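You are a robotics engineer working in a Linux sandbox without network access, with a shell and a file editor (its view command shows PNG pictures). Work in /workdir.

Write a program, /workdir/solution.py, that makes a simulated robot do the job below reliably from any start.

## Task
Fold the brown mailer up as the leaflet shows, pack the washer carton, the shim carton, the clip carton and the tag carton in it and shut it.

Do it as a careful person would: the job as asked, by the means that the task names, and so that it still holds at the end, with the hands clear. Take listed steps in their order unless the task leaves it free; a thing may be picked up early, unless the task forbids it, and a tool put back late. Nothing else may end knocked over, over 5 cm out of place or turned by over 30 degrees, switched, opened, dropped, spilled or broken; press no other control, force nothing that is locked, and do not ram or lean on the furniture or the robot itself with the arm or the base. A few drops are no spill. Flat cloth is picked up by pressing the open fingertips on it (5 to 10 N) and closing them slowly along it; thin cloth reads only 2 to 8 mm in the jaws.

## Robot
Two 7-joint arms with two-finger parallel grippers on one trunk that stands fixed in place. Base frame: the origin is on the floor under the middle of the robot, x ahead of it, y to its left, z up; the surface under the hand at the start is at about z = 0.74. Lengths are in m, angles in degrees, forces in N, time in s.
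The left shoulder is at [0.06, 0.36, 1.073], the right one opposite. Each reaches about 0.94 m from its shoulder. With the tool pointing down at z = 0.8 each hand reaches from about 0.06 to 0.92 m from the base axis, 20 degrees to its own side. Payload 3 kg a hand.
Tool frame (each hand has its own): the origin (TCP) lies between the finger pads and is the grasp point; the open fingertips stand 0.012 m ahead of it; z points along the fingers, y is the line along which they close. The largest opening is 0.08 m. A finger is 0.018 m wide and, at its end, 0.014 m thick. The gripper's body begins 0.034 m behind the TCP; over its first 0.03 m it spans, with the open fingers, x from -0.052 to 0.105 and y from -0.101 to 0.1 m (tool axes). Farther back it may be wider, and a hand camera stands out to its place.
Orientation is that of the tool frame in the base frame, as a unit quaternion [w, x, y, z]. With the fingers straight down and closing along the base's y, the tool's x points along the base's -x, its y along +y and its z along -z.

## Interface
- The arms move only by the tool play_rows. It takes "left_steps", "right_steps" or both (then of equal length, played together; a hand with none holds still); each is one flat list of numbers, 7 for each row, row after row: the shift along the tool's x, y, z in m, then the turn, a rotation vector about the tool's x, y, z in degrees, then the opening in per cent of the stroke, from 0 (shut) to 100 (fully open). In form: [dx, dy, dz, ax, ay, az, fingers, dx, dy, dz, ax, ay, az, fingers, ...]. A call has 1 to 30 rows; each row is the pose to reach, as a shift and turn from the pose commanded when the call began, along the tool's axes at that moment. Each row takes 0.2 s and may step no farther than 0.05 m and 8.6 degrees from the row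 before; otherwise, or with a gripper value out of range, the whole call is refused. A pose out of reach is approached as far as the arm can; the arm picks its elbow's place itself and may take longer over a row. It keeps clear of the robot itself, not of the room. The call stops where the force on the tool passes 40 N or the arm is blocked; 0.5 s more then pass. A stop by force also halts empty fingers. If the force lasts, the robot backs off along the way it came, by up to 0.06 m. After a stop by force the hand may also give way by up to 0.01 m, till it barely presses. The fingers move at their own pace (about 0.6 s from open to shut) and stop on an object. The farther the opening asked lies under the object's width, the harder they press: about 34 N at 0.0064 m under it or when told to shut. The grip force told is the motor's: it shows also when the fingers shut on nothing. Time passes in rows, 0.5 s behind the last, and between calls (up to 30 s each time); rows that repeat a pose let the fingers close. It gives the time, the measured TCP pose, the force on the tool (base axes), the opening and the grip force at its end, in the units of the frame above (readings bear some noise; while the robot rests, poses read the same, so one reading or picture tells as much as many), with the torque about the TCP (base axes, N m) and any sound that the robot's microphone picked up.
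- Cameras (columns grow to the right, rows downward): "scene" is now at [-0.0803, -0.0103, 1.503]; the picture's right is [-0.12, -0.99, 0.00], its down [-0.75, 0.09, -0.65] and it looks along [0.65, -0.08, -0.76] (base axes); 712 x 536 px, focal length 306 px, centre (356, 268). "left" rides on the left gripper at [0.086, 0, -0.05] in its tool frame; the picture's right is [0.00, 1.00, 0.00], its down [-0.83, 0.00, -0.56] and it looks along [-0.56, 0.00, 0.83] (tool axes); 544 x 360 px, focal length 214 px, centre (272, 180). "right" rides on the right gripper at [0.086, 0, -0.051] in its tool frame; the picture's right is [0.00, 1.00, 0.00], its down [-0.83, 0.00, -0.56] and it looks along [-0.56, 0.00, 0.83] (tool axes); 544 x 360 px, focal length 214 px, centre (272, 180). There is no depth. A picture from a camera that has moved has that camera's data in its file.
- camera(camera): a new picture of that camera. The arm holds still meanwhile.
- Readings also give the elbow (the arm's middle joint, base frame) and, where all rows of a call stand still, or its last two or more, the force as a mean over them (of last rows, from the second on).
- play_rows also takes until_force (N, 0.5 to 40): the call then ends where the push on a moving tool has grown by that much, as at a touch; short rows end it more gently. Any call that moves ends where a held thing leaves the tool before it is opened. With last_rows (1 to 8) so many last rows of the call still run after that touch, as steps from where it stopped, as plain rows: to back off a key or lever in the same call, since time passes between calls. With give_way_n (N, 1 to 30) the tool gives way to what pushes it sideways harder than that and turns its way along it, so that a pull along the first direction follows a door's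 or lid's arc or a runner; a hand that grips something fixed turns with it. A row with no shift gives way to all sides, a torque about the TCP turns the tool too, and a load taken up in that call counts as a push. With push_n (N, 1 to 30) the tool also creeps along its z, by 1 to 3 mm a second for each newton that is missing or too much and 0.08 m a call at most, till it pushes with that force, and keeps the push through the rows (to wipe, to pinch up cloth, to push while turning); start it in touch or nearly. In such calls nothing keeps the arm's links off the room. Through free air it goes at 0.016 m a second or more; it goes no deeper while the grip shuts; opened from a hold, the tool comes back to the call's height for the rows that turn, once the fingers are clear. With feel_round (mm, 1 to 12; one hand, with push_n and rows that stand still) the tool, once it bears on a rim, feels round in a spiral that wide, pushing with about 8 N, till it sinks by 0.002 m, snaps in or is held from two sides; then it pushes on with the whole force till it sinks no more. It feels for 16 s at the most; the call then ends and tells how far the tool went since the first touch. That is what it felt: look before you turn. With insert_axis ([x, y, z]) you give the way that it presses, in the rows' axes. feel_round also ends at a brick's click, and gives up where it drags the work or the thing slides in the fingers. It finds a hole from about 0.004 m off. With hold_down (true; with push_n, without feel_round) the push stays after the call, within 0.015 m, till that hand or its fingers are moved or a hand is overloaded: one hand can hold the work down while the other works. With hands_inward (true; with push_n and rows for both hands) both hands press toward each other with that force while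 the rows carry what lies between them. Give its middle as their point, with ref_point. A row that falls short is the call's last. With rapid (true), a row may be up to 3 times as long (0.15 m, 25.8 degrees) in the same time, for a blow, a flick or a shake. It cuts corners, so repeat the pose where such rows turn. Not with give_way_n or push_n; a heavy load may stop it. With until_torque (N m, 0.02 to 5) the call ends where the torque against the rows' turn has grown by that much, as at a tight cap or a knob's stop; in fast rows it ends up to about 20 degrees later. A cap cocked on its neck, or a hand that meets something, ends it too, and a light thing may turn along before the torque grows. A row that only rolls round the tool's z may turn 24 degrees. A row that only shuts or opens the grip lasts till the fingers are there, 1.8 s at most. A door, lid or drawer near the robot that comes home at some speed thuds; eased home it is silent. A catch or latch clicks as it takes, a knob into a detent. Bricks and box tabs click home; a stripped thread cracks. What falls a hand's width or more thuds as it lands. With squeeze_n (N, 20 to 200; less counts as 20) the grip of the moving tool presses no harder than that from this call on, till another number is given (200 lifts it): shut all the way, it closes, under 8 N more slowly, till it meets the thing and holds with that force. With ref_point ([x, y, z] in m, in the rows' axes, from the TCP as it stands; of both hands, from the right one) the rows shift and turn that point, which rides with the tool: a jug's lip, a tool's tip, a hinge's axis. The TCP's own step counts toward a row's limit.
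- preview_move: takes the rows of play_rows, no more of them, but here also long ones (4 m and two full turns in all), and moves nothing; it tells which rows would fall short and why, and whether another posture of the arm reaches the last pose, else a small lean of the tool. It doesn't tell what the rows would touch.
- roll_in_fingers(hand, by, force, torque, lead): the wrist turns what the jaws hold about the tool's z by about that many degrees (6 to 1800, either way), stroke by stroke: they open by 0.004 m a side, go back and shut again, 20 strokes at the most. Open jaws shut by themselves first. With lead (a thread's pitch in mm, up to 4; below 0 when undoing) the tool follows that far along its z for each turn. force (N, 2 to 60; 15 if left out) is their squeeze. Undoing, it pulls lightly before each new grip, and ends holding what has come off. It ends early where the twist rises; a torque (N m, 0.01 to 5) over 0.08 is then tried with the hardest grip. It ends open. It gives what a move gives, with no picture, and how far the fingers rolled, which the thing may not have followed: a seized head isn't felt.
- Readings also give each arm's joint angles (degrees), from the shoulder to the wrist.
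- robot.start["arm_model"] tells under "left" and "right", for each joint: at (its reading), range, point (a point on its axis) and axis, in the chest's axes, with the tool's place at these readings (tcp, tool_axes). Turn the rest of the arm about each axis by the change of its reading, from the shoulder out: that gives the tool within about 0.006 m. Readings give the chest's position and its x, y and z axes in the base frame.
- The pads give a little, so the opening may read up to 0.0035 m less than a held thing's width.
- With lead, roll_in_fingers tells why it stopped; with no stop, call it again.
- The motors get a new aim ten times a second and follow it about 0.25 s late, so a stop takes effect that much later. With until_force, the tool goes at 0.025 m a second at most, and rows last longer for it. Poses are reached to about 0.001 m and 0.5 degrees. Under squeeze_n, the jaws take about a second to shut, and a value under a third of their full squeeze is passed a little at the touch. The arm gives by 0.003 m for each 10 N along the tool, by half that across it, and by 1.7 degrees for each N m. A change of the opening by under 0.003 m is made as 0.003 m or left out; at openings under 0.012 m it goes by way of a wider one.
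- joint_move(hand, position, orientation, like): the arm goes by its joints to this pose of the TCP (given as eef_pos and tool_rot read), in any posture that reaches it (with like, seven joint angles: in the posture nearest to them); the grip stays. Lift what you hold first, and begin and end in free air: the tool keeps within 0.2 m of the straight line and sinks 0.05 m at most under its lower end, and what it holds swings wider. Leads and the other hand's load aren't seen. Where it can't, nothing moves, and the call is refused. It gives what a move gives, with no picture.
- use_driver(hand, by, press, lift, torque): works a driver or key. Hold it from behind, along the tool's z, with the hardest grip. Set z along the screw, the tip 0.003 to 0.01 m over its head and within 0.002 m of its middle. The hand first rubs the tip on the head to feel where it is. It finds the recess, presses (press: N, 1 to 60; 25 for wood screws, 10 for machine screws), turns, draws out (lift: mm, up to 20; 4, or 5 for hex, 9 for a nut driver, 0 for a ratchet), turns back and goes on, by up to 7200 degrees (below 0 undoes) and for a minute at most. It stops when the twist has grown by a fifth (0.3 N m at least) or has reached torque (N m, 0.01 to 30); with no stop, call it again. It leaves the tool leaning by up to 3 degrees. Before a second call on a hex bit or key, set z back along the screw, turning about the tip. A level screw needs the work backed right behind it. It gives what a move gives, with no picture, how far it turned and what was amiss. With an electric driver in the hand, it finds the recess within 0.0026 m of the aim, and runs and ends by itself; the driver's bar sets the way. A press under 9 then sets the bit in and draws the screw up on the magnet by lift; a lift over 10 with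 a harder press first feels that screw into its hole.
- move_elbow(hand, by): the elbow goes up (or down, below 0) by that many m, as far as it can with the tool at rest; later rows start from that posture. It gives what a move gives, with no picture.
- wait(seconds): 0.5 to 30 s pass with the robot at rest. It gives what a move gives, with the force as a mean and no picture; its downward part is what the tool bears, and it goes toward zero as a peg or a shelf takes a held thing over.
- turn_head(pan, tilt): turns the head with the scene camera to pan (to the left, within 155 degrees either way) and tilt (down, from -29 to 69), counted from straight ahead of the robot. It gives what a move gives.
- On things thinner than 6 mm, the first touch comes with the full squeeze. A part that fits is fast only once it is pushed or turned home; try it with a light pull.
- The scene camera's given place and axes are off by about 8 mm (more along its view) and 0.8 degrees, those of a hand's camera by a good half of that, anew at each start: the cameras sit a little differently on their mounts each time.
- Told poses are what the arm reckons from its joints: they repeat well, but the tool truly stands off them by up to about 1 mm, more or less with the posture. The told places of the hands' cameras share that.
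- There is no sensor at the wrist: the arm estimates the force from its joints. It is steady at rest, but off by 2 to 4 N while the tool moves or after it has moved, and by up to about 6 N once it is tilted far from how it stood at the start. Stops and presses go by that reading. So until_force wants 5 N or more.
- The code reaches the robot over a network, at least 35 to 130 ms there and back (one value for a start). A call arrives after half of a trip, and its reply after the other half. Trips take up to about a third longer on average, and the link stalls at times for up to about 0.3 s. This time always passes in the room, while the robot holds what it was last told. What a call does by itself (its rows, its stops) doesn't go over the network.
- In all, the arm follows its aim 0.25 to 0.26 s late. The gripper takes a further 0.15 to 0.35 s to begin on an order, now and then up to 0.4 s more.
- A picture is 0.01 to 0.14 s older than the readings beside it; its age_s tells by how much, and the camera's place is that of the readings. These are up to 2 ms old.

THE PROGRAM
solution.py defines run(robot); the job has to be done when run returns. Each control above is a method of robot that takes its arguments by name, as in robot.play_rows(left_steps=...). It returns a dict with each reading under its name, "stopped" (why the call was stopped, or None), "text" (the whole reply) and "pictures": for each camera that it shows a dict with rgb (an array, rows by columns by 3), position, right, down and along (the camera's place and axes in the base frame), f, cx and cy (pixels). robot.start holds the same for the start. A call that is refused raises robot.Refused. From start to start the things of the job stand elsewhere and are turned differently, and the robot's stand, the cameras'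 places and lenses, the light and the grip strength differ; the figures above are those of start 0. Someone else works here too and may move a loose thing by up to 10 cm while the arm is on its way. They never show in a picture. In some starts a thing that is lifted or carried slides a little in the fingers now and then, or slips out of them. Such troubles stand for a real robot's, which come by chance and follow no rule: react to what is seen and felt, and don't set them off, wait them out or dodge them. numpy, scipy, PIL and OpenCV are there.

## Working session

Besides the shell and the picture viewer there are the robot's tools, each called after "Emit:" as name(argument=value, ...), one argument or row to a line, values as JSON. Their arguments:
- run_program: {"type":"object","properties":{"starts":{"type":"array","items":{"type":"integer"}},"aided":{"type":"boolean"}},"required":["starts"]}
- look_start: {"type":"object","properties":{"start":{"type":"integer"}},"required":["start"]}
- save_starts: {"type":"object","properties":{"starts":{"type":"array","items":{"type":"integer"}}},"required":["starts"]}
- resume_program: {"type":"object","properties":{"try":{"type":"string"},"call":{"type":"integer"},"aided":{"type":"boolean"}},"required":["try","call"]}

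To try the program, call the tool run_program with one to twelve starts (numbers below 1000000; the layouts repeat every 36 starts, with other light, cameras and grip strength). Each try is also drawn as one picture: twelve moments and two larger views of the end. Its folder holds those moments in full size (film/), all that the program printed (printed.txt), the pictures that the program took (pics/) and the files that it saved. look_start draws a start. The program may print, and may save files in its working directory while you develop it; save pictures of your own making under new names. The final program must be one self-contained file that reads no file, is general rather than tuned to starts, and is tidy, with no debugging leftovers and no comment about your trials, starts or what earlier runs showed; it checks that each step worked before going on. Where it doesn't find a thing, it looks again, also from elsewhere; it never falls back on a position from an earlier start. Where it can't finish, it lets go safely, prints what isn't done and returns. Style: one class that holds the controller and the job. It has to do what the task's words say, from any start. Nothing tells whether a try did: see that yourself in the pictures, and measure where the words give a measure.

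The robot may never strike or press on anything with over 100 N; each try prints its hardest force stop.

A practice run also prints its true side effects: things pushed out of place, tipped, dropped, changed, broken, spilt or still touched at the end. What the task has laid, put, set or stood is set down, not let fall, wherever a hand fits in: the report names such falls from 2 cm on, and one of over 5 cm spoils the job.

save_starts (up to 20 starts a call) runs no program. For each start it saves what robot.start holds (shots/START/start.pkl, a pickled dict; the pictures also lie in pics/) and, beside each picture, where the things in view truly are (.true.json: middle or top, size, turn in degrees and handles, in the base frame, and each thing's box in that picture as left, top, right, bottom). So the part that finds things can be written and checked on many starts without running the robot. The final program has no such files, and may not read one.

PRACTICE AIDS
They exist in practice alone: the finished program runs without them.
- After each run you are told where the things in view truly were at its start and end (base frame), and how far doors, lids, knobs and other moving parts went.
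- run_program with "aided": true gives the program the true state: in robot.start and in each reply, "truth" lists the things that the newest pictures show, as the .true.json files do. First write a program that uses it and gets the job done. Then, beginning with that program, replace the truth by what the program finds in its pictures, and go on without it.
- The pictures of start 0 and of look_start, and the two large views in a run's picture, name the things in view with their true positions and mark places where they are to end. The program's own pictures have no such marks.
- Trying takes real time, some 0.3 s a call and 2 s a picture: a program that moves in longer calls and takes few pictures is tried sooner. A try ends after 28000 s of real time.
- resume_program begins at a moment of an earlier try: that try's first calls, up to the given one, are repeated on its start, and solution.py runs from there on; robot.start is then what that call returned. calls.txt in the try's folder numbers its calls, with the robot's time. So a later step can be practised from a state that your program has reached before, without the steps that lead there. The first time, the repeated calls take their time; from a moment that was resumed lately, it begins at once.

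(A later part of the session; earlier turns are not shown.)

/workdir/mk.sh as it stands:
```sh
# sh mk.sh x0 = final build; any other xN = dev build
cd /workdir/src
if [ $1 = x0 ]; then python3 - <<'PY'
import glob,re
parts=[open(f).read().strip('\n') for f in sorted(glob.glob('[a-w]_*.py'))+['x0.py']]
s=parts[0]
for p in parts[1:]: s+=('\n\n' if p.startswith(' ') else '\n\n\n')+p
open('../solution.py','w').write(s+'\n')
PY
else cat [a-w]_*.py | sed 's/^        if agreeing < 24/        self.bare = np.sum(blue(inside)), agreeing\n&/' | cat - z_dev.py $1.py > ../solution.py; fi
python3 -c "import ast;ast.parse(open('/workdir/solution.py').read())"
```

```bash
cd /workdir
diff -r src src_096 | grep -v "^Only" | cut -c1-150 | grep -v "S={" | head -40; sh mk.sh x2; tail -3 solution.py
```

```text
diff -r src/h_shut.py src_096/h_shut.py
124,128c124,126
<         # Once the flap is in, the hand leans back so that the front finger comes up over the lid's corner.
<         self.move({side: [pose(*stage) for stage in ((165, 100, 76), (170, 90, 77), (173, 77, 77), (175, 78, 70))]},
<                   step=5, twist=5)
<         for lean in (178, 180, 182, 184):
<             self.move({side: pose(lean, 90, 70)}, step=4, twist=5, dwell=2)
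---
>         self.move({side: [pose(*stage) for stage in ((165, 100, 76), (170, 90, 76), (175, 90, 74))]}, step=5)
>         for lean, along in ((178, 72), (180, 70), (182, 70), (184, 70)):
>             self.move({side: pose(lean, 90, along)}, step=4, dwell=2)
diff -r src/x3.py src_096/x3.py
3,10c3,10
<        -0.34044225]), 'left': array([-3.81386046e+00,  3.75671797e+00,  4.82364524e-01,  1.16083844e-03,
<         3.83675168e-01, -8.48250312e-02]), 'right': array([ 3.41556063,  7.28007266,  8.49128561,  0.66834076,  0.0184254 ,
<        -0.32112871])}, 'tint': {'scene': array([0.43217084, 0.1089071 , 0.        ]), 'left': array([0.45996767, 0.1100289 , 0.        ]), 'right': 
<        [ 0.76577429, -0.02655555, -0.64256092],
<        [-0.64278761,  0.        , -0.76604444]]), gap=60), 1: Pose(p=array([ 547.65843435,   11.04979931, 1019.97351499]), R=array([[-0.99964734,  0
<        [ 0.02655555,  0.99964734,  0.        ],
<        [ 0.        ,  0.        , -1.        ]]), gap=0)}, 'T': {'brown mailer': {'name': 'brown mailer', 'centre': [0.448, 0.034, 0.741], 'size': [
---
>        -0.79862595]), 'left': array([-1.28386938, -7.0053926 ,  6.41679759,  0.06632475, -0.31271067,
>         0.18529049]), 'right': array([-0.31255937,  6.12253446,  8.33561362,  0.08080946,  0.32923068,
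>        -0.09177308])}, 'tint': {'scene': array([0.43504724, 0.09029628, 0.        ]), 'left': array([0.37351459, 0.10474156, 0.        ]), 'right': 
>        [ 0.00200399,  0.99999   ,  0.00399798],
>        [-0.00199599,  0.00400198, -0.99999   ]]), gap=25), 1: Pose(p=array([ 380.2, -399.6, 1050.1]), R=array([[-9.99992e-01, -3.99998e-03,  3.99998
>        [-3.99998e-03,  9.99990e-01, -1.99999e-03],
>        [ 3.99998e-06, -1.99999e-03, -9.99998e-01]]), gap=28)}, 'T': {'brown mailer': {'name': 'brown mailer', 'centre': [0.444, -0.049, 0.741], 'siz
13,17c13,23
<     j.fold['lid']=8.0
<     j.shut_lid(RIGHT)
<     j.move({LEFT: shifted(j.goal[LEFT], j.axes @ (-40, 0, 60))})
<     j.free_box()
<     log('shut',j.is_shut()); j.note('end')
---
>     j.k=8; mv=j.move; drops=[0.85,1.0,0.75,0.95]; done=set()
>     def move(ways,*a,**k):
>         if k.get('carrying') and k.get('twist')==7 and sys._getframe(2).f_code.co_name=='stow' and j.k not in done:
>             done.add(j.k); (h,way),=ways.items(); s=drops[j.k-8]
>             p=way[-2].p+s*(way[-1].p-way[-2].p)
    except Exception: log('CRASH','\n'.join(l[:160] for l in traceback.format_exc().split('\n') if '^^' not in l)[-900:])
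    finally: j.save()
def main(j): j.work(j.stages())
```

Emit:
run_program(
  starts=[179,180,181,182,183,184,185,186,187,188,189,190],
  aided=true,
)

```text
start 179: the program ran to its end; ended at 790 s after 428 calls; force stops 0; side effects: none; picture: runs/103_start179/film.png
truly, at the start (base frame, m): brown mailer middle [0.512, -0.067, 0.741], turned -91.0 degrees; washer carton middle [0.43, 0.306, 0.749], turned -19.0 degrees; brown mailer inside top [0.516, -0.067, 0.743], turned -91.0 degrees; shim carton middle [0.653, 0.313, 0.749], turned 29.0 degrees; clip carton middle [0.427, -0.343, 0.749], turned 45.0 degrees; tag carton middle [0.661, -0.352, 0.749], turned -31.0 degrees; brown mailer right outer wall middle [0.51, -0.197, 0.741], turned to -0.0 degrees (shut 90.0, open 0.0); brown mailer right wall top middle [0.509, -0.231, 0.741], turned to 0.0 degrees (shut 90.0, open 0.0); brown mailer right inner wall middle [0.509, -0.266, 0.741], turned to 0.0 degrees (shut 90.0, open 0.0); brown mailer left inner wall middle [0.516, 0.133, 0.741], turned to 0.0 degrees (shut 90.0, open 0.0); brown mailer right back ear middle [0.599, -0.189, 0.741], turned to 0.0 degrees (shut 90.0, open 0.0); brown mailer right front ear middle [0.421, -0.186, 0.741], turned to -0.0 degrees (shut 90.0, open 0.0); brown mailer left wall top middle [0.515, 0.098, 0.741], turned to 0.0 degrees (shut 90.0, open 0.0); brown mailer left outer wall middle [0.515, 0.063, 0.741], turned to -0.0 degrees (shut 90.0, open 0.0); brown mailer back wall middle [0.603, -0.068, 0.741], turned to -0.0 degrees (shut 90.0, open 0.0); brown mailer front wall middle [0.422, -0.065, 0.741], turned to 0.0 degrees (shut 90.0, open 0.0)
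truly, at the end (base frame, m): knurled nut middle [0.488, -0.415, 0.749], turned -90.0 degrees; thick washer middle [0.488, -0.485, 0.744], turned -90.0 degrees; clamp strap middle [0.563, -0.45, 0.746], turned -90.0 degrees; brown mailer left wall top middle [0.437, 0.104, 0.805], turned to 87.7 degrees (shut 90.0, open 0.0); tee bolt middle [0.648, -0.485, 0.776], turned -90.0 degrees; die holder middle [0.443, -0.66, 0.749], turned -90.0 degrees; heel block middle [0.648, -0.42, 0.75], turned -90.0 degrees; brown mailer right wall top middle [0.448, -0.086, 0.805], turned to 89.9 degrees (shut 90.0, open 0.0); brown mailer left outer wall middle [0.437, 0.108, 0.773], turned to 89.6 degrees (shut 90.0, open 0.0); brown mailer left lid wing middle [0.439, 0.092, 0.78], turned to 99.8 degrees (shut 90.0, open 0.0); brown mailer right outer wall middle [0.448, -0.089, 0.773], turned to 89.6 degrees (shut 90.0, open 0.0); brown mailer right inner wall middle [0.447, -0.082, 0.774], turned to 89.5 degrees (shut 90.0, open 0.0); brown mailer right lid wing middle [0.448, -0.075, 0.779], turned to 96.6 degrees (shut 90.0, open 0.0); slotted bolster middle [0.589, -0.66, 0.76], turned -90.0 degrees
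truly, parts that move: brown mailer right outer wall turns from 90 (shut) to 0 (open) degrees: -0 at the start, -0 to 90.4 on the way, 89.6 at the end; brown mailer right wall top turns from 90 (shut) to 0 (open) degrees: 0 at the start, -0.1 to 98.9 on the way, 89.9 at the end; brown mailer right inner wall turns from 90 (shut) to 0 (open) degrees: 0 at the start, 0 to 109.6 on the way, 89.5 at the end; brown mailer left inner wall turns from 90 (shut) to 0 (open) degrees: 0 at the start, 0 to 117.4 on the way, 91.7 at the end; brown mailer right back ear turns from 90 (shut) to 0 (open) degrees: 0 at the start, -66.1 to 155.1 on the way, 89.5 at the end; brown mailer right front ear turns from 90 (shut) to 0 (open) degrees: -0 at the start, -0 to 153.2 on the way, 89.5 at the end; brown mailer left wall top turns from 90 (shut) to 0 (open) degrees: 0 at the start, 0 to 99.1 on the way, 87.7 at the end; brown mailer left outer wall turns from 90 (shut) to 0 (open) degrees: -0 at the start, -0.6 to 90.4 on the way, 89.6 at the end

start 180: the program ran to its end; ended at 860 s after 455 calls; force stops 0; side effects: none; picture: runs/103_start180/film.png
truly, at the start (base frame, m): brown mailer middle [0.487, -0.099, 0.741], turned -85.0 degrees; washer carton middle [0.524, 0.22, 0.749], turned -28.0 degrees; brown mailer inside top [0.491, -0.099, 0.743], turned -85.0 degrees; shim carton middle [0.692, 0.153, 0.749], turned -98.0 degrees; clip carton middle [0.646, -0.391, 0.749], turned -133.0 degrees; tag carton middle [0.692, -0.298, 0.749], turned -19.0 degrees; brown mailer right inner wall middle [0.505, -0.298, 0.741], turned to 0.0 degrees (shut 90.0, open 0.0); brown mailer right wall top middle [0.502, -0.264, 0.741], turned to 0.0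 degrees (shut 90.0, open 0.0); brown mailer right outer wall middle [0.499, -0.229, 0.741], turned to -0.0 degrees (shut 90.0, open 0.0); brown mailer right back ear middle [0.587, -0.212, 0.741], turned to 0.0 degrees (shut 90.0, open 0.0); knurled nut middle [0.488, -0.465, 0.749], turned -90.0 degrees; heel block middle [0.648, -0.47, 0.75], turned -90.0 degrees; clamp strap middle [0.563, -0.5, 0.746], turned -90.0 degrees; brown mailer right front ear middle [0.409, -0.228, 0.741], turned to -0.0 degrees (shut 90.0, open 0.0); brown mailer right lid wing middle [0.676, -0.193, 0.741], turned to 0.0 degrees (shut 90.0, open 0.0); brown mailer left lid wing middle [0.657, 0.027, 0.741], turned to 0.0 degrees (shut 90.0, open 0.0)
truly, at the end (base frame, m): knurled nut middle [0.488, -0.465, 0.749], turned -90.0 degrees; thick washer middle [0.488, -0.535, 0.744], turned -90.0 degrees; brown mailer right wall top middle [0.439, -0.147, 0.805], turned to 87.8 degrees (shut 90.0, open 0.0); clamp strap middle [0.563, -0.5, 0.746], turned -90.0 degrees; brown mailer right outer wall middle [0.439, -0.15, 0.773], turned to 89.6 degrees (shut 90.0, open 0.0); brown mailer right inner wall middle [0.439, -0.143, 0.774], turned to 91.5 degrees (shut 90.0, open 0.0); brown mailer right lid wing middle [0.44, -0.134, 0.78], turned to 99.7 degrees (shut 90.0, open 0.0); heel block middle [0.648, -0.47, 0.75], turned -90.0 degrees; tee bolt middle [0.648, -0.535, 0.776], turned -90.0 degrees; brown mailer lid middle [0.441, -0.051, 0.803], turned to 90.9 degrees (shut 90.0, open 0.0); brown mailer left wall top middle [0.442, 0.044, 0.805], turned to 87.7 degrees (shut 90.0, open 0.0); die holder middle [0.443, -0.71, 0.749], turned -90.0 degrees; brown mailer tuck flap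 middle [0.384, -0.05, 0.773], turned to 88.7 degrees (shut 90.0, open 0.0); brown mailer front wall middle [0.381, -0.05, 0.773], turned to 89.7 degrees (shut 90.0, open 0.0)
truly, parts that move: brown mailer right inner wall turns from 90 (shut) to 0 (open) degrees: 0 at the start, 0 to 113 on the way, 91.5 at the end; brown mailer right wall top turns from 90 (shut) to 0 (open) degrees: 0 at the start, 0 to 99.2 on the way, 87.8 at the end; brown mailer right outer wall turns from 90 (shut) to 0 (open) degrees: -0 at the start, -0 to 90.4 on the way, 89.6 at the end; brown mailer right back ear turns from 90 (shut) to 0 (open) degrees: 0 at the start, -67 to 153.7 on the way, 89.5 at the end; brown mailer right front ear turns from 90 (shut) to 0 (open) degrees: -0 at the start, -0 to 153.2 on the way, 89.5 at the end; brown mailer right lid wing turns from 90 (shut) to 0 (open) degrees: 0 at the start, -10 to 168.3 on the way, 99.7 at the end; brown mailer left lid wing turns from 90 (shut) to 0 (open) degrees: 0 at the start, 0 to 169.7 on the way, 100.4 at the end; brown mailer front wall turns from 90 (shut) to 0 (open) degrees: 0 at the start, 0 to 124.8 on the way, 89.7 at the end

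start 181: the program ran to its end; ended at 883 s after 479 calls; force stops 0; side effects: none; picture: runs/103_start181/film.png
truly, at the start (base frame, m): brown mailer middle [0.471, -0.068, 0.741], turned -81.0 degrees; washer carton middle [0.541, 0.259, 0.749], turned -9.0 degrees; brown mailer inside top [0.475, -0.067, 0.743], turned -81.0 degrees; shim carton middle [0.729, 0.132, 0.749], turned 34.0 degrees; clip carton middle [0.507, -0.363, 0.749], turned 49.0 degrees; tag carton middle [0.604, -0.283, 0.749], turned 141.0 degrees; brown mailer right inner wall middle [0.503, -0.264, 0.741], turned to 0.0 degrees (shut 90.0, open 0.0); brown mailer right wall top middle [0.497, -0.23, 0.741], turned to 0.0 degrees (shut 90.0, open 0.0); brown mailer right outer wall middle [0.492, -0.196, 0.741], turned to -0.0 degrees (shut 90.0, open 0.0); brown mailer right back ear middle [0.579, -0.173, 0.741], turned to 0.0 degrees (shut 90.0, open 0.0); brown mailer right front ear middle [0.402, -0.201, 0.741], turned to -0.0 degrees (shut 90.0, open 0.0); brown mailer left back ear middle [0.54, 0.066, 0.741], turned to 0.0 degrees (shut 90.0, open 0.0); knurled nut middle [0.488, -0.465, 0.749], turned -90.0 degrees; brown mailer left lid wing middle [0.632, 0.07, 0.741], turned to 0.0 degrees (shut 90.0, open 0.0); brown mailer left wall top middle [0.446, 0.095, 0.741], turned to 0.0 degrees (shut 90.0, open 0.0); brown mailer left inner wall middle [0.44, 0.129, 0.741], turned to 0.0 degrees (shut 90.0, open 0.0)
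truly, at the end (base frame, m): knurled nut middle [0.488, -0.465, 0.749], turned -90.0 degrees; thick washer middle [0.488, -0.535, 0.744], turned -90.0 degrees; clamp strap middle [0.563, -0.5, 0.746], turned -90.0 degrees; brown mailer right wall top middle [0.444, -0.121, 0.805], turned to 87.8 degrees (shut 90.0, open 0.0); brown mailer right outer wall middle [0.444, -0.124, 0.773], turned to 89.6 degrees (shut 90.0, open 0.0); brown mailer right inner wall middle [0.444, -0.117, 0.774], turned to 91.5 degrees (shut 90.0, open 0.0); brown mailer right lid wing middle [0.445, -0.109, 0.779], turned to 98.4 degrees (shut 90.0, open 0.0); heel block middle [0.648, -0.47, 0.75], turned -90.0 degrees; brown mailer left wall top middle [0.437, 0.07, 0.805], turned to 86.1 degrees (shut 90.0, open 0.0); tee bolt middle [0.648, -0.535, 0.776], turned -90.0 degrees; brown mailer left outer wall middle [0.437, 0.073, 0.773], turned to 89.6 degrees (shut 90.0, open 0.0); die holder middle [0.443, -0.71, 0.749], turned -90.0 degrees; brown mailer left lid wing middle [0.438, 0.057, 0.779], turned to 99.8 degrees (shut 90.0, open 0.0)
truly, parts that move: brown mailer right inner wall turns from 90 (shut) to 0 (open) degrees: 0 at the start, 0 to 118.5 on the way, 91.5 at the end; brown mailer right wall top turns from 90 (shut) to 0 (open) degrees: 0 at the start, 0 to 99.3 on the way, 87.8 at the end; brown mailer right outer wall turns from 90 (shut) to 0 (open) degrees: -0 at the start, -2 to 90.4 on the way, 89.6 at the end; brown mailer right back ear turns from 90 (shut) to 0 (open) degrees: 0 at the start, -64.4 to 153.5 on the way, 89.5 at the end; brown mailer right front ear turns from 90 (shut) to 0 (open) degrees: -0 at the start, -0 to 155.1 on the way, 89.5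 at the end; brown mailer left back ear turns from 90 (shut) to 0 (open) degrees: 0 at the start, -36.6 to 151.8 on the way, 89.5 at the end; brown mailer left lid wing turns from 90 (shut) to 0 (open) degrees: 0 at the start, 0 to 169.6 on the way, 99.8 at the end; brown mailer left wall top turns from 90 (shut) to 0 (open) degrees: 0 at the start, 0 to 99.4 on the way, 86.1 at the end

start 182: the program ran to its end; ended at 920 s after 493 calls; force stops 0; side effects: none; picture: runs/103_start182/film.png
truly, at the start (base frame, m): brown mailer middle [0.578, -0.107, 0.741], turned -112.0 degrees; washer carton middle [0.46, 0.239, 0.749], turned 35.0 degrees; brown mailer inside top [0.581, -0.109, 0.743], turned -112.0 degrees; shim carton middle [0.552, 0.216, 0.749], turned -170.0 degrees; clip carton middle [0.528, -0.395, 0.749], turned -3.0 degrees; tag carton middle [0.659, -0.374, 0.749], turned -87.0 degrees; brown mailer right inner wall middle [0.505, -0.292, 0.741], turned to 0.0 degrees (shut 90.0, open 0.0); brown mailer right wall top middle [0.517, -0.26, 0.741], turned to 0.0 degrees (shut 90.0, open 0.0); brown mailer right outer wall middle [0.53, -0.228, 0.741], turned to -0.0 degrees (shut 90.0, open 0.0); brown mailer right front ear middle [0.45, -0.187, 0.741], turned to -0.0 degrees (shut 90.0, open 0.0); knurled nut middle [0.538, -0.465, 0.749], turned -90.0 degrees; brown mailer right back ear middle [0.616, -0.253, 0.741], turned to 0.0 degrees (shut 90.0, open 0.0); brown mailer left front ear middle [0.539, 0.038, 0.741], turned to -0.0 degrees (shut 90.0, open 0.0); brown mailer left inner wall middle [0.651, 0.078, 0.741], turned to 0.0 degrees (shut 90.0, open 0.0); brown mailer front wall middle [0.494,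 -0.074, 0.741], turned to 0.0 degrees (shut 90.0, open 0.0); brown mailer left wall top middle [0.638, 0.046, 0.741], turned to 0.0 degrees (shut 90.0, open 0.0)
truly, at the end (base frame, m): knurled nut middle [0.538, -0.465, 0.749], turned -90.0 degrees; thick washer middle [0.538, -0.535, 0.744], turned -90.0 degrees; brown mailer right wall top middle [0.5, -0.145, 0.805], turned to 88.5 degrees (shut 90.0, open 0.0); brown mailer right outer wall middle [0.5, -0.149, 0.773], turned to 89.6 degrees (shut 90.0, open 0.0); clamp strap middle [0.613, -0.5, 0.746], turned -90.0 degrees; brown mailer right inner wall middle [0.5, -0.141, 0.774], turned to 90.8 degrees (shut 90.0, open 0.0); brown mailer right lid wing middle [0.501, -0.133, 0.78], turned to 100.0 degrees (shut 90.0, open 0.0); heel block middle [0.698, -0.47, 0.75], turned -90.0 degrees; brown mailer lid middle [0.499, -0.05, 0.803], turned to 91.5 degrees (shut 90.0, open 0.0); brown mailer left wall top middle [0.496, 0.045, 0.805], turned to 87.7 degrees (shut 90.0, open 0.0); die holder middle [0.493, -0.71, 0.749], turned -90.0 degrees; tee bolt middle [0.698, -0.535, 0.776], turned -90.0 degrees
truly, parts that move: brown mailer right inner wall turns from 90 (shut) to 0 (open) degrees: 0 at the start, 0 to 113.8 on the way, 90.8 at the end; brown mailer right wall top turns from 90 (shut) to 0 (open) degrees: 0 at the start, 0 to 98.8 on the way, 88.5 at the end; brown mailer right outer wall turns from 90 (shut) to 0 (open) degrees: -0 at the start, -0 to 90.4 on the way, 89.6 at the end; brown mailer right front ear turns from 90 (shut) to 0 (open) degrees: -0 at the start, -0 to 151.3 on the way, 89.5 at the end; brown mailer right back ear turns from 90 (shut) to 0 (open) degrees: 0 at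 the start, -66.1 to 153 on the way, 89.5 at the end; brown mailer left front ear turns from 90 (shut) to 0 (open) degrees: -0 at the start, -0 to 152.6 on the way, 89.5 at the end; brown mailer left inner wall turns from 90 (shut) to 0 (open) degrees: 0 at the start, 0 to 111.9 on the way, 91.7 at the end; brown mailer front wall turns from 90 (shut) to 0 (open) degrees: 0 at the start, 0 to 124.9 on the way, 90.2 at the end

start 183: the program ran to its end; ended at 943 s after 497 calls; force stops 0; side effects: none; picture: runs/103_start183/film.png
truly, at the start (base frame, m): brown mailer middle [0.481, -0.072, 0.741], turned -106.0 degrees; washer carton middle [0.428, 0.152, 0.749], turned -130.0 degrees; brown mailer inside top [0.484, -0.074, 0.743], turned -106.0 degrees; shim carton middle [0.676, 0.182, 0.749], turned -156.0 degrees; clip carton middle [0.451, -0.4, 0.749], turned -139.0 degrees; tag carton middle [0.694, -0.316, 0.749], turned 32.0 degrees; brown mailer left inner wall middle [0.536, 0.119, 0.741], turned to 0.0 degrees (shut 90.0, open 0.0); brown mailer left wall top middle [0.526, 0.086, 0.741], turned to 0.0 degrees (shut 90.0, open 0.0); brown mailer left outer wall middle [0.517, 0.052, 0.741], turned to -0.0 degrees (shut 90.0, open 0.0); brown mailer left back ear middle [0.6, 0.019, 0.741], turned to 0.0 degrees (shut 90.0, open 0.0); brown mailer left front ear middle [0.428, 0.069, 0.741], turned to -0.0 degrees (shut 90.0, open 0.0); brown mailer right lid wing middle [0.623, -0.228, 0.741], turned to 0.0 degrees (shut 90.0, open 0.0); brown mailer right back ear middle [0.533, -0.214, 0.741], turned to 0.0 degrees (shut 90.0, open 0.0); brown mailer left lid wing middle [0.684, -0.016, 0.741], turned to 0.0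 degrees (shut 90.0, open 0.0); brown mailer right inner wall middle [0.426, -0.264, 0.741], turned to 0.0 degrees (shut 90.0, open 0.0); brown mailer right wall top middle [0.435, -0.231, 0.741], turned to 0.0 degrees (shut 90.0, open 0.0)
truly, at the end (base frame, m): brown mailer right wall top middle [0.444, -0.197, 0.805], turned to 86.6 degrees (shut 90.0, open 0.0); knurled nut middle [0.488, -0.515, 0.749], turned -90.0 degrees; brown mailer right outer wall middle [0.444, -0.2, 0.773], turned to 89.6 degrees (shut 90.0, open 0.0); brown mailer right inner wall middle [0.444, -0.193, 0.774], turned to 92.8 degrees (shut 90.0, open 0.0); brown mailer right lid wing middle [0.445, -0.185, 0.779], turned to 99.7 degrees (shut 90.0, open 0.0); thick washer middle [0.488, -0.585, 0.744], turned -90.0 degrees; clamp strap middle [0.563, -0.55, 0.746], turned -90.0 degrees; brown mailer lid middle [0.444, -0.102, 0.802], turned to 91.4 degrees (shut 90.0, open 0.0); brown mailer front wall middle [0.384, -0.102, 0.773], turned to 89.8 degrees (shut 90.0, open 0.0); heel block middle [0.648, -0.52, 0.75], turned -90.0 degrees; brown mailer back wall middle [0.502, -0.101, 0.773], turned to 90.6 degrees (shut 90.0, open 0.0); tee bolt middle [0.648, -0.585, 0.776], turned -90.0 degrees
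truly, parts that move: brown mailer left inner wall turns from 90 (shut) to 0 (open) degrees: 0 at the start, -0.1 to 117.5 on the way, 92.7 at the end; brown mailer left wall top turns from 90 (shut) to 0 (open) degrees: 0 at the start, -0.1 to 99.2 on the way, 86.7 at the end; brown mailer left outer wall turns from 90 (shut) to 0 (open) degrees: -0 at the start, -0.8 to 90.4 on the way, 89.6 at the end; brown mailer left back ear turns from 90 (shut) to 0 (open) degrees: 0 at the start, -39 to 153.5 on the way, 89.5 at the end; brown mailer left front ear turns from 90 (shut) to 0 (open) degrees: -0 at the start, -0 to 155.4 on the way, 89.5 at the end; brown mailer right lid wing turns from 90 (shut) to 0 (open) degrees: 0 at the start, -11.5 to 169.4 on the way, 99.7 at the end; brown mailer right back ear turns from 90 (shut) to 0 (open) degrees: 0 at the start, -67.3 to 154.2 on the way, 89.5 at the end; brown mailer left lid wing turns from 90 (shut) to 0 (open) degrees: 0 at the start, 0 to 171.6 on the way, 101.6 at the end

start 184: the program ran to its end; ended at 1016 s after 549 calls; force stops 0; side effects: none; picture: runs/103_start184/film.png
truly, at the start (base frame, m): brown mailer middle [0.527, 0.123, 0.741], turned -104.0 degrees; washer carton middle [0.69, 0.323, 0.749], turned -43.0 degrees; brown mailer inside top [0.531, 0.122, 0.743], turned -104.0 degrees; shim carton middle [0.8, 0.296, 0.749], turned 166.0 degrees; clip carton middle [0.532, -0.225, 0.749], turned 148.0 degrees; tag carton middle [0.62, -0.138, 0.749], turned -158.0 degrees; brown mailer left inner wall middle [0.574, 0.316, 0.741], turned to 0.0 degrees (shut 90.0, open 0.0); brown mailer left wall top middle [0.566, 0.283, 0.741], turned to 0.0 degrees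 (shut 90.0, open 0.0); brown mailer left outer wall middle [0.558, 0.249, 0.741], turned to -0.0 degrees (shut 90.0, open 0.0); brown mailer left back ear middle [0.643, 0.22, 0.741], turned to 0.0 degrees (shut 90.0, open 0.0); knurled nut middle [0.538, -0.315, 0.749], turned -90.0 degrees; brown mailer left front ear middle [0.469, 0.262, 0.741], turned to -0.0 degrees (shut 90.0, open 0.0); brown mailer right inner wall middle [0.481, -0.071, 0.741], turned to 0.0 degrees (shut 90.0, open 0.0); clamp strap middle [0.613, -0.35, 0.746], turned -90.0 degrees; heel block middle [0.698, -0.32, 0.75], turned -90.0 degrees; brown mailer right back ear middle [0.586, -0.016, 0.741], turned to 0.0 degrees (shut 90.0, open 0.0)
truly, at the end (base frame, m): thick washer middle [0.538, -0.385, 0.744], turned -90.0 degrees; brown mailer left wall top middle [0.49, 0.178, 0.805], turned to 87.7 degrees (shut 90.0, open 0.0); knurled nut middle [0.538, -0.315, 0.749], turned -90.0 degrees; die holder middle [0.493, -0.56, 0.749], turned -90.0 degrees; brown mailer left outer wall middle [0.49, 0.181, 0.773], turned to 89.6 degrees (shut 90.0, open 0.0); brown mailer left lid wing middle [0.491, 0.166, 0.78], turned to 100.2 degrees (shut 90.0, open 0.0); clamp strap middle [0.613, -0.35, 0.746], turned -90.0 degrees; brown mailer lid middle [0.492, 0.083, 0.803], turned to 91.5 degrees (shut 90.0, open 0.0); brown mailer front wall middle [0.432, 0.082, 0.773], turned to 89.9 degrees (shut 90.0, open 0.0); slotted bolster middle [0.639, -0.56, 0.76], turned -90.0 degrees; tee bolt middle [0.698, -0.385, 0.776], turned -90.0 degrees; heel block middle [0.698, -0.32, 0.75], turned -90.0 degrees
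truly, parts that move: brown mailer left inner wall turns from 90 (shut) to 0 (open) degrees: 0 at the start, 0 to 112.3 on the way, 91.6 at the end; brown mailer left wall top turns from 90 (shut) to 0 (open) degrees: 0 at the start, 0 to 99.1 on the way, 87.7 at the end; brown mailer left outer wall turns from 90 (shut) to 0 (open) degrees: -0 at the start, -0 to 90.4 on the way, 89.6 at the end; brown mailer left back ear turns from 90 (shut) to 0 (open) degrees: 0 at the start, -36.7 to 155.2 on the way, 89.5 at the end; brown mailer left front ear turns from 90 (shut) to 0 (open) degrees: -0 at the start, -0 to 152.6 on the way, 89.5 at the end; brown mailer right inner wall turns from 90 (shut) to 0 (open) degrees: 0 at the start, 0 to 111.9 on the way, 91.5 at the end; brown mailer right back ear turns from 90 (shut) to 0 (open) degrees: 0 at the start, -66.5 to 153 on the way, 89.5 at the end; brown mailer right wall top turns from 90 (shut) to 0 (open) degrees: 0 at the start, 0 to 99.3 on the way, 87.8 at the end

start 185: the program ran to its end; ended at 969 s after 524 calls; force stops 0; side effects: none; picture: runs/103_start185/film.png
truly, at the start (base frame, m): brown mailer middle [0.513, 0.038, 0.741], turned -110.0 degrees; washer carton middle [0.429, 0.309, 0.749], turned -153.0 degrees; brown mailer inside top [0.517, 0.037, 0.743], turned -110.0 degrees; shim carton middle [0.552, 0.308, 0.749], turned 14.0 degrees; clip carton middle [0.512, -0.276, 0.749], turned 121.0 degrees; tag carton middle [0.604, -0.276, 0.749], turned 23.0 degrees; brown mailer right lid wing middle [0.644, -0.127, 0.741], turned to 0.0 degrees (shut 90.0, open 0.0); brown mailer right back ear middle [0.555, -0.106, 0.741], turned to 0.0 degrees (shut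 90.0, open 0.0); brown mailer right inner wall middle [0.445, -0.149, 0.741], turned to 0.0 degrees (shut 90.0, open 0.0); brown mailer right wall top middle [0.456, -0.117, 0.741], turned to 0.0 degrees (shut 90.0, open 0.0); brown mailer right outer wall middle [0.468, -0.084, 0.741], turned to -0.0 degrees (shut 90.0, open 0.0); brown mailer left inner wall middle [0.581, 0.225, 0.741], turned to 0.0 degrees (shut 90.0, open 0.0); brown mailer left wall top middle [0.569, 0.193, 0.741], turned to 0.0 degrees (shut 90.0, open 0.0); brown mailer left front ear middle [0.47, 0.182, 0.741], turned to -0.0 degrees (shut 90.0, open 0.0); brown mailer left outer wall middle [0.557, 0.16, 0.741], turned to -0.0 degrees (shut 90.0, open 0.0); heel block middle [0.648, -0.42, 0.75], turned -90.0 degrees
truly, at the end (base frame, m): knurled nut middle [0.488, -0.415, 0.749], turned -90.0 degrees; thick washer middle [0.488, -0.485, 0.744], turned -90.0 degrees; clamp strap middle [0.563, -0.45, 0.746], turned -90.0 degrees; brown mailer right wall top middle [0.446, -0.096, 0.805], turned to 87.8 degrees (shut 90.0, open 0.0); brown mailer left wall top middle [0.445, 0.095, 0.805], turned to 87.4 degrees (shut 90.0, open 0.0); tee bolt middle [0.648, -0.485, 0.776], turned -90.0 degrees; die holder middle [0.443, -0.66, 0.749], turned -90.0 degrees; heel block middle [0.648, -0.42, 0.75], turned -90.0 degrees; brown mailer right outer wall middle [0.446, -0.099, 0.773], turned to 89.6 degrees (shut 90.0, open 0.0); brown mailer left outer wall middle [0.445, 0.098, 0.773], turned to 89.6 degrees (shut 90.0, open 0.0); brown mailer right inner wall middle [0.446, -0.092, 0.774], turned to 91.6 degrees (shut 90.0, open 0.0); brown mailer left inner wall middle [0.445, 0.091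, 0.774], turned to 91.9 degrees (shut 90.0, open 0.0); brown mailer right lid wing middle [0.447, -0.084, 0.779], turned to 99.4 degrees (shut 90.0, open 0.0); brown mailer left lid wing middle [0.446, 0.083, 0.779], turned to 99.4 degrees (shut 90.0, open 0.0); slotted bolster middle [0.589, -0.66, 0.76], turned -90.0 degrees
truly, parts that move: brown mailer right lid wing turns from 90 (shut) to 0 (open) degrees: 0 at the start, -9.9 to 168.5 on the way, 99.4 at the end; brown mailer right back ear turns from 90 (shut) to 0 (open) degrees: 0 at the start, -67.5 to 155.5 on the way, 89.5 at the end; brown mailer right inner wall turns from 90 (shut) to 0 (open) degrees: 0 at the start, 0 to 117.6 on the way, 91.6 at the end; brown mailer right wall top turns from 90 (shut) to 0 (open) degrees: 0 at the start, 0 to 99.2 on the way, 87.8 at the end; brown mailer right outer wall turns from 90 (shut) to 0 (open) degrees: -0 at the start, -0 to 90.4 on the way, 89.6 at the end; brown mailer left inner wall turns from 90 (shut) to 0 (open) degrees: 0 at the start, 0 to 119.1 on the way, 91.9 at the end; brown mailer left wall top turns from 90 (shut) to 0 (open) degrees: 0 at the start, -0.1 to 99.3 on the way, 87.4 at the end; brown mailer left front ear turns from 90 (shut) to 0 (open) degrees: -0 at the start, -0 to 152.1 on the way, 89.5 at the end

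start 186: the program ran to its end; ended at 725 s after 475 calls; force stops 4, the hardest at 49 N; side effects: none; picture: runs/103_start186/film.png
truly, at the start (base frame, m): brown mailer middle [0.538, 0.082, 0.741], turned -94.0 degrees; washer carton middle [0.575, 0.417, 0.749], turned 176.0 degrees; brown mailer inside top [0.542, 0.082, 0.743], turned -94.0 degrees; shim carton middle [0.66, 0.395, 0.749], turned 130.0 degrees; clip carton middle [0.629, -0.251, 0.749], turned 120.0 degrees; tag carton middle [0.704, -0.129, 0.749], turned -16.0 degrees; brown mailer left inner wall middle [0.55, 0.281, 0.741], turned to 0.0 degrees (shut 90.0, open 0.0); brown mailer left wall top middle [0.548, 0.247, 0.741], turned to 0.0 degrees (shut 90.0, open 0.0); brown mailer left outer wall middle [0.546, 0.212, 0.741], turned to -0.0 degrees (shut 90.0, open 0.0); brown mailer right inner wall middle [0.525, -0.116, 0.741], turned to 0.0 degrees (shut 90.0, open 0.0); brown mailer left front ear middle [0.456, 0.209, 0.741], turned to -0.0 degrees (shut 90.0, open 0.0); brown mailer right wall top middle [0.528, -0.082, 0.741], turned to 0.0 degrees (shut 90.0, open 0.0); brown mailer left back ear middle [0.634, 0.198, 0.741], turned to 0.0 degrees (shut 90.0, open 0.0); knurled nut middle [0.538, -0.315, 0.749], turned -90.0 degrees; brown mailer right outer wall middle [0.53, -0.047, 0.741], turned to -0.0 degrees (shut 90.0, open 0.0); brown mailer right front ear middle [0.441, -0.033, 0.741], turned to -0.0 degrees (shut 90.0, open 0.0)
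truly, at the end (base frame, m): brown mailer middle [0.489, 0.086, 0.742], turned -90.0 degrees; washer carton middle [0.575, 0.417, 0.749], turned 176.0 degrees; brown mailer inside top [0.493, 0.086, 0.743], turned -90.0 degrees; shim carton middle [0.67, 0.416, 0.749], turned -180.0 degrees; clip carton middle [0.629, -0.247, 0.749], turned 180.0 degrees; tag carton middle [0.706, -0.137, 0.749], turned -8.0 degrees; thick washer middle [0.538, -0.385, 0.744], turned -90.0 degrees; brown mailer left inner wall middle [0.488, 0.285, 0.742], turned to -0.1 degrees (shut 90.0, open 0.0); knurled nut middle [0.538, -0.315, 0.749], turned -90.0 degrees; brown mailer left wall top middle [0.488, 0.25, 0.742], turned to 0.1 degrees (shut 90.0, open 0.0); die holder middle [0.493, -0.56, 0.749], turned -90.0 degrees; brown mailer left front ear middle [0.399, 0.206, 0.742], turned to 1.0 degrees (shut 90.0, open 0.0); brown mailer left outer wall middle [0.488, 0.216, 0.742], turned to 0.0 degrees (shut 90.0, open 0.0); clamp strap middle [0.613, -0.35, 0.746], turned -90.0 degrees; brown mailer left back ear middle [0.578, 0.207, 0.745], turned to 8.3 degrees (shut 90.0, open 0.0); slotted bolster middle [0.639, -0.56, 0.76], turned -90.0 degrees
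truly, parts that move: brown mailer left inner wall turns from 90 (shut) to 0 (open) degrees: 0 at the start, -0.4 to 0.2 on the way, -0.1 at the end; brown mailer left wall top turns from 90 (shut) to 0 (open) degrees: 0 at the start, -0.2 to 0.2 on the way, 0.1 at the end; brown mailer left outer wall turns from 90 (shut) to 0 (open) degrees: -0 at the start, -0 to 0.3 on the way, 0 at the end; brown mailer right inner wall turns from 90 (shut) to 0 (open) degrees: 0 at the start, 0 to 0.7 on the way, 0.7 at the end; brown mailer left front ear turns from 90 (shut) to 0 (open) degrees: -0 at the start, -0 to 1 on the way, 1 at the end; brown mailer right wall top turns from 90 (shut) to 0 (open) degrees: 0 at the start, 0 to 0.9 on the way, 0.9 at the end; brown mailer left back ear turns from 90 (shut) to 0 (open) degrees: 0 at the start, 0 to 8.9 on the way, 8.3 at the end; brown mailer right outer wall turns from 90 (shut) to 0 (open) degrees: -0 at the start, -0 to 0.7 on the way, -0 at the end

start 187: the program ran to its end; ended at 838 s after 438 calls; force stops 0; side effects: none; picture: runs/103_start187/film.png
truly, at the start (base frame, m): brown mailer middle [0.518, -0.025, 0.741], turned -111.0 degrees; washer carton middle [0.465, 0.27, 0.749], turned 151.0 degrees; brown mailer inside top [0.522, -0.026, 0.743], turned -111.0 degrees; shim carton middle [0.555, 0.292, 0.749], turned -22.0 degrees; clip carton middle [0.397, -0.309, 0.749], turned -82.0 degrees; tag carton middle [0.709, -0.278, 0.749], turned 77.0 degrees; brown mailer left inner wall middle [0.588, 0.162, 0.741], turned to 0.0 degrees (shut 90.0, open 0.0); brown mailer left wall top middle [0.576, 0.13, 0.741], turned to 0.0 degrees (shut 90.0, open 0.0); brown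 mailer right back ear middle [0.559, -0.17, 0.741], turned to 0.0 degrees (shut 90.0, open 0.0); brown mailer right lid wing middle [0.648, -0.192, 0.741], turned to 0.0 degrees (shut 90.0, open 0.0); brown mailer left outer wall middle [0.564, 0.097, 0.741], turned to -0.0 degrees (shut 90.0, open 0.0); brown mailer right outer wall middle [0.472, -0.146, 0.741], turned to -0.0 degrees (shut 90.0, open 0.0); brown mailer right wall top middle [0.46, -0.179, 0.741], turned to 0.0 degrees (shut 90.0, open 0.0); brown mailer left front ear middle [0.477, 0.12, 0.741], turned to -0.0 degrees (shut 90.0, open 0.0); brown mailer right inner wall middle [0.448, -0.211, 0.741], turned to 0.0 degrees (shut 90.0, open 0.0); brown mailer left back ear middle [0.644, 0.057, 0.741], turned to 0.0 degrees (shut 90.0, open 0.0)
truly, at the end (base frame, m): knurled nut middle [0.488, -0.415, 0.749], turned -90.0 degrees; thick washer middle [0.488, -0.485, 0.744], turned -90.0 degrees; clamp strap middle [0.563, -0.45, 0.746], turned -90.0 degrees; brown mailer right wall top middle [0.444, -0.095, 0.805], turned to 87.9 degrees (shut 90.0, open 0.0); brown mailer left wall top middle [0.448, 0.095, 0.805], turned to 87.9 degrees (shut 90.0, open 0.0); tee bolt middle [0.648, -0.485, 0.776], turned -90.0 degrees; die holder middle [0.443, -0.66, 0.749], turned -90.0 degrees; heel block middle [0.648, -0.42, 0.75], turned -90.0 degrees; brown mailer right outer wall middle [0.444, -0.099, 0.773], turned to 89.6 degrees (shut 90.0, open 0.0); brown mailer left outer wall middle [0.448, 0.098, 0.773], turned to 89.6 degrees (shut 90.0, open 0.0); brown mailer right inner wall middle [0.444, -0.092, 0.774], turned to 91.5 degrees (shut 90.0, open 0.0); brown mailer left inner wall middle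 [0.448, 0.091, 0.774], turned to 91.4 degrees (shut 90.0, open 0.0); brown mailer right lid wing middle [0.446, -0.083, 0.78], turned to 99.8 degrees (shut 90.0, open 0.0); brown mailer left lid wing middle [0.449, 0.082, 0.78], turned to 100.8 degrees (shut 90.0, open 0.0); slotted bolster middle [0.589, -0.66, 0.76], turned -90.0 degrees
truly, parts that move: brown mailer left inner wall turns from 90 (shut) to 0 (open) degrees: 0 at the start, 0 to 119 on the way, 91.4 at the end; brown mailer left wall top turns from 90 (shut) to 0 (open) degrees: 0 at the start, 0 to 99.3 on the way, 87.9 at the end; brown mailer right back ear turns from 90 (shut) to 0 (open) degrees: 0 at the start, -66.2 to 154.4 on the way, 89.5 at the end; brown mailer right lid wing turns from 90 (shut) to 0 (open) degrees: 0 at the start, -12.4 to 168.7 on the way, 99.8 at the end; brown mailer left outer wall turns from 90 (shut) to 0 (open) degrees: -0 at the start, -0.3 to 90.4 on the way, 89.6 at the end; brown mailer right outer wall turns from 90 (shut) to 0 (open) degrees: -0 at the start, -0 to 90.4 on the way, 89.6 at the end; brown mailer right wall top turns from 90 (shut) to 0 (open) degrees: 0 at the start, 0 to 99 on the way, 87.9 at the end; brown mailer left front ear turns from 90 (shut) to 0 (open) degrees: -0 at the start, -0 to 155.2 on the way, 89.5 at the end

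start 188: the program ran to its end; ended at 911 s after 472 calls; force stops 0; side effects: none; picture: runs/103_start188/film.png
truly, at the start (base frame, m): brown mailer middle [0.537, 0.053, 0.741], turned -68.0 degrees; washer carton middle [0.687, 0.337, 0.749], turned -144.0 degrees; brown mailer inside top [0.54, 0.054, 0.743], turned -68.0 degrees; shim carton middle [0.503, 0.364, 0.749], turned 20.0 degrees; clip carton middle [0.443, -0.17, 0.749], turned -85.0 degrees; tag carton middle [0.53, -0.23, 0.749], turned -154.0 degrees; brown mailer right inner wall middle [0.61, -0.132, 0.741], turned to 0.0 degrees (shut 90.0, open 0.0); brown mailer right wall top middle [0.598, -0.1, 0.741], turned to 0.0 degrees (shut 90.0, open 0.0); heel block middle [0.698, -0.32, 0.75], turned -90.0 degrees; brown mailer right outer wall middle [0.585, -0.068, 0.741], turned to -0.0 degrees (shut 90.0, open 0.0); knurled nut middle [0.538, -0.315, 0.749], turned -90.0 degrees; clamp strap middle [0.613, -0.35, 0.746], turned -90.0 degrees; brown mailer right back ear middle [0.664, -0.026, 0.741], turned to 0.0 degrees (shut 90.0, open 0.0); tee bolt middle [0.698, -0.385, 0.776], turned -90.0 degrees; brown mailer right front ear middle [0.499, -0.093, 0.741], turned to -0.0 degrees (shut 90.0, open 0.0); thick washer middle [0.538, -0.385, 0.744], turned -90.0 degrees
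truly, at the end (base frame, m): thick washer middle [0.538, -0.385, 0.744], turned -90.0 degrees; knurled nut middle [0.538, -0.315, 0.749], turned -90.0 degrees; brown mailer left wall top middle [0.498, 0.181, 0.805], turned to 86.5 degrees (shut 90.0, open 0.0); die holder middle [0.493, -0.56, 0.749], turned -90.0 degrees; brown mailer left outer wall middle [0.498, 0.184, 0.773], turned to 89.6 degrees (shut 90.0, open 0.0); brown mailer left inner wall middle [0.499, 0.177, 0.774], turned to 92.9 degrees (shut 90.0, open 0.0); brown mailer left lid wing middle [0.499, 0.168, 0.78], turned to 100.1 degrees (shut 90.0, open 0.0); clamp strap middle [0.613, -0.35, 0.746], turned -90.0 degrees; brown mailer lid middle [0.5, 0.086, 0.803], turned to 90.9 degrees (shut 90.0, open 0.0); brown mailer front wall middle [0.44, 0.085, 0.773], turned to 89.6 degrees (shut 90.0, open 0.0); slotted bolster middle [0.639, -0.56, 0.76], turned -90.0 degrees; tee bolt middle [0.698, -0.385, 0.776], turned -90.0 degrees; heel block middle [0.698, -0.32, 0.75], turned -90.0 degrees
truly, parts that move: brown mailer right inner wall turns from 90 (shut) to 0 (open) degrees: 0 at the start, 0 to 114.6 on the way, 91.7 at the end; brown mailer right wall top turns from 90 (shut) to 0 (open) degrees: 0 at the start, 0 to 99.1 on the way, 87.7 at the end; brown mailer right outer wall turns from 90 (shut) to 0 (open) degrees: -0 at the start, -0.1 to 90.4 on the way, 89.6 at the end; brown mailer right back ear turns from 90 (shut) to 0 (open) degrees: 0 at the start, -66.6 to 153.1 on the way, 89.5 at the end; brown mailer right front ear turns from 90 (shut) to 0 (open) degrees: -0 at the start, -0 to 154.1 on the way, 89.5 at the end; brown mailer left inner wall turns from 90 (shut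) to 0 (open) degrees: 0 at the start, 0 to 116.5 on the way, 92.9 at the end; brown mailer left wall top turns from 90 (shut) to 0 (open) degrees: 0 at the start, 0 to 99.2 on the way, 86.5 at the end; brown mailer left outer wall turns from 90 (shut) to 0 (open) degrees: -0 at the start, -0.3 to 90.4 on the way, 89.6 at the end

start 189: the program ran to its end; ended at 822 s after 437 calls; force stops 0; side effects: none; picture: runs/103_start189/film.png
truly, at the start (base frame, m): brown mailer middle [0.565, -0.026, 0.741], turned -96.0 degrees; washer carton middle [0.585, 0.307, 0.749], turned 127.0 degrees; brown mailer inside top [0.569, -0.027, 0.743], turned -96.0 degrees; shim carton middle [0.672, 0.283, 0.749], turned -81.0 degrees; clip carton middle [0.752, -0.299, 0.749], turned -58.0 degrees; tag carton middle [0.586, -0.351, 0.749], turned 4.0 degrees; brown mailer left inner wall middle [0.586, 0.172, 0.741], turned to 0.0 degrees (shut 90.0, open 0.0); brown mailer left wall top middle [0.582, 0.138, 0.741], turned to 0.0 degrees (shut 90.0, open 0.0); brown mailer left outer wall middle [0.579, 0.103, 0.741], turned to -0.0 degrees (shut 90.0, open 0.0); brown mailer left front ear middle [0.489, 0.103, 0.741], turned to -0.0 degrees (shut 90.0, open 0.0); brown mailer left back ear middle [0.667, 0.085, 0.741], turned to 0.0 degrees (shut 90.0, open 0.0); brown mailer right inner wall middle [0.545, -0.224, 0.741], turned to 0.0 degrees (shut 90.0, open 0.0); knurled nut middle [0.588, -0.415, 0.749], turned -90.0 degrees; brown mailer front wall middle [0.476, -0.017, 0.741], turned to 0.0 degrees (shut 90.0, open 0.0); brown mailer right wall top middle [0.549, -0.19, 0.741], turned to 0.0 degrees (shut 90.0, open 0.0); brown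 mailer right back ear middle [0.642, -0.156, 0.741], turned to 0.0 degrees (shut 90.0, open 0.0)
truly, at the end (base frame, m): knurled nut middle [0.588, -0.415, 0.749], turned -90.0 degrees; thick washer middle [0.588, -0.485, 0.744], turned -90.0 degrees; clamp strap middle [0.663, -0.45, 0.746], turned -90.0 degrees; brown mailer left wall top middle [0.552, 0.096, 0.805], turned to 86.6 degrees (shut 90.0, open 0.0); brown mailer right wall top middle [0.549, -0.094, 0.805], turned to 87.7 degrees (shut 90.0, open 0.0); die holder middle [0.543, -0.66, 0.749], turned -90.0 degrees; brown mailer left outer wall middle [0.552, 0.099, 0.773], turned to 89.6 degrees (shut 90.0, open 0.0); brown mailer right outer wall middle [0.549, -0.098, 0.773], turned to 89.6 degrees (shut 90.0, open 0.0); brown mailer left inner wall middle [0.552, 0.092, 0.774], turned to 92.8 degrees (shut 90.0, open 0.0); brown mailer right inner wall middle [0.549, -0.091, 0.774], turned to 91.6 degrees (shut 90.0, open 0.0)
truly, parts that move: brown mailer left inner wall turns from 90 (shut) to 0 (open) degrees: 0 at the start, 0 to 119 on the way, 92.8 at the end; brown mailer left wall top turns from 90 (shut) to 0 (open) degrees: 0 at the start, 0 to 99.3 on the way, 86.6 at the end; brown mailer left outer wall turns from 90 (shut) to 0 (open) degrees: -0 at the start, -0.4 to 90.4 on the way, 89.6 at the end; brown mailer left front ear turns from 90 (shut) to 0 (open) degrees: -0 at the start, -0 to 152.9 on the way, 89.5 at the end; brown mailer left back ear turns from 90 (shut) to 0 (open) degrees: 0 at the start, -36.1 to 151 on the way, 89.5 at the end; brown mailer right inner wall turns from 90 (shut) to 0 (open) degrees: 0 at the start, 0 to 119.1 on the way, 91.6 at the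 end; brown mailer front wall turns from 90 (shut) to 0 (open) degrees: 0 at the start, 0 to 125.2 on the way, 89.9 at the end; brown mailer right wall top turns from 90 (shut) to 0 (open) degrees: 0 at the start, 0 to 99 on the way, 87.7 at the end

start 190: the program ran to its end; ended at 907 s after 463 calls; force stops 0; side effects: none; picture: runs/103_start190/film.png
truly, at the start (base frame, m): brown mailer middle [0.598, 0.019, 0.741], turned -128.0 degrees; washer carton middle [0.669, 0.296, 0.749], turned -133.0 degrees; brown mailer inside top [0.601, 0.016, 0.743], turned -128.0 degrees; shim carton middle [0.548, 0.311, 0.749], turned 143.0 degrees; clip carton middle [0.732, -0.279, 0.749], turned -149.0 degrees; tag carton middle [0.586, -0.326, 0.749], turned 90.0 degrees; brown mailer right lid wing middle [0.671, -0.179, 0.741], turned to 0.0 degrees (shut 90.0, open 0.0); knurled nut middle [0.588, -0.415, 0.749], turned -90.0 degrees; brown mailer left front ear middle [0.603, 0.169, 0.741], turned to -0.0 degrees (shut 90.0, open 0.0); brown mailer right back ear middle [0.593, -0.132, 0.741], turned to 0.0 degrees (shut 90.0, open 0.0); clamp strap middle [0.663, -0.45, 0.746], turned -90.0 degrees; brown mailer left inner wall middle [0.721, 0.175, 0.741], turned to 0.0 degrees (shut 90.0, open 0.0); heel block middle [0.748, -0.42, 0.75], turned -90.0 degrees; brown mailer left wall top middle [0.7, 0.148, 0.741], turned to 0.0 degrees (shut 90.0, open 0.0); brown mailer left outer wall middle [0.678, 0.121, 0.741], turned to -0.0 degrees (shut 90.0, open 0.0); thick washer middle [0.588, -0.485, 0.744], turned -90.0 degrees
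truly, at the end (base frame, m): knurled nut middle [0.588, -0.415, 0.749], turned -90.0 degrees; thick washer middle [0.588, -0.485, 0.744], turned -90.0 degrees; clamp strap middle [0.663, -0.45, 0.746], turned -90.0 degrees; brown mailer left wall top middle [0.546, 0.096, 0.805], turned to 85.8 degrees (shut 90.0, open 0.0); brown mailer right wall top middle [0.55, -0.094, 0.805], turned to 87.4 degrees (shut 90.0, open 0.0); die holder middle [0.543, -0.66, 0.749], turned -90.0 degrees; brown mailer left outer wall middle [0.546, 0.1, 0.773], turned to 89.6 degrees (shut 90.0, open 0.0); brown mailer right outer wall middle [0.55, -0.097, 0.773], turned to 89.6 degrees (shut 90.0, open 0.0); brown mailer left inner wall middle [0.546, 0.092, 0.774], turned to 93.5 degrees (shut 90.0, open 0.0); brown mailer left lid wing middle [0.547, 0.084, 0.78], turned to 100.4 degrees (shut 90.0, open 0.0); brown mailer right inner wall middle [0.55, -0.09, 0.774], turned to 92.0 degrees (shut 90.0, open 0.0)
truly, parts that move: brown mailer right lid wing turns from 90 (shut) to 0 (open) degrees: 0 at the start, -10.4 to 171.9 on the way, 99.7 at the end; brown mailer left front ear turns from 90 (shut) to 0 (open) degrees: -0 at the start, -0 to 156.5 on the way, 89.5 at the end; brown mailer right back ear turns from 90 (shut) to 0 (open) degrees: 0 at the start, -67.5 to 152 on the way, 89.5 at the end; brown mailer left inner wall turns from 90 (shut) to 0 (open) degrees: 0 at the start, 0 to 119.5 on the way, 93.5 at the end; brown mailer left wall top turns from 90 (shut) to 0 (open) degrees: 0 at the start, 0 to 99.3 on the way, 85.8 at the end; brown mailer left outer wall turns from 90 (shut) to 0 (open) degrees: -0 at the start, -0.6 to 90.4 on the way, 89.6 at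 the end; brown mailer right inner wall turns from 90 (shut) to 0 (open) degrees: 0 at the start, 0 to 119.4 on the way, 92 at the end; brown mailer lid turns from 90 (shut) to 0 (open) degrees: -0 at the start, -73.9 to 91 on the way, 91 at the end
```

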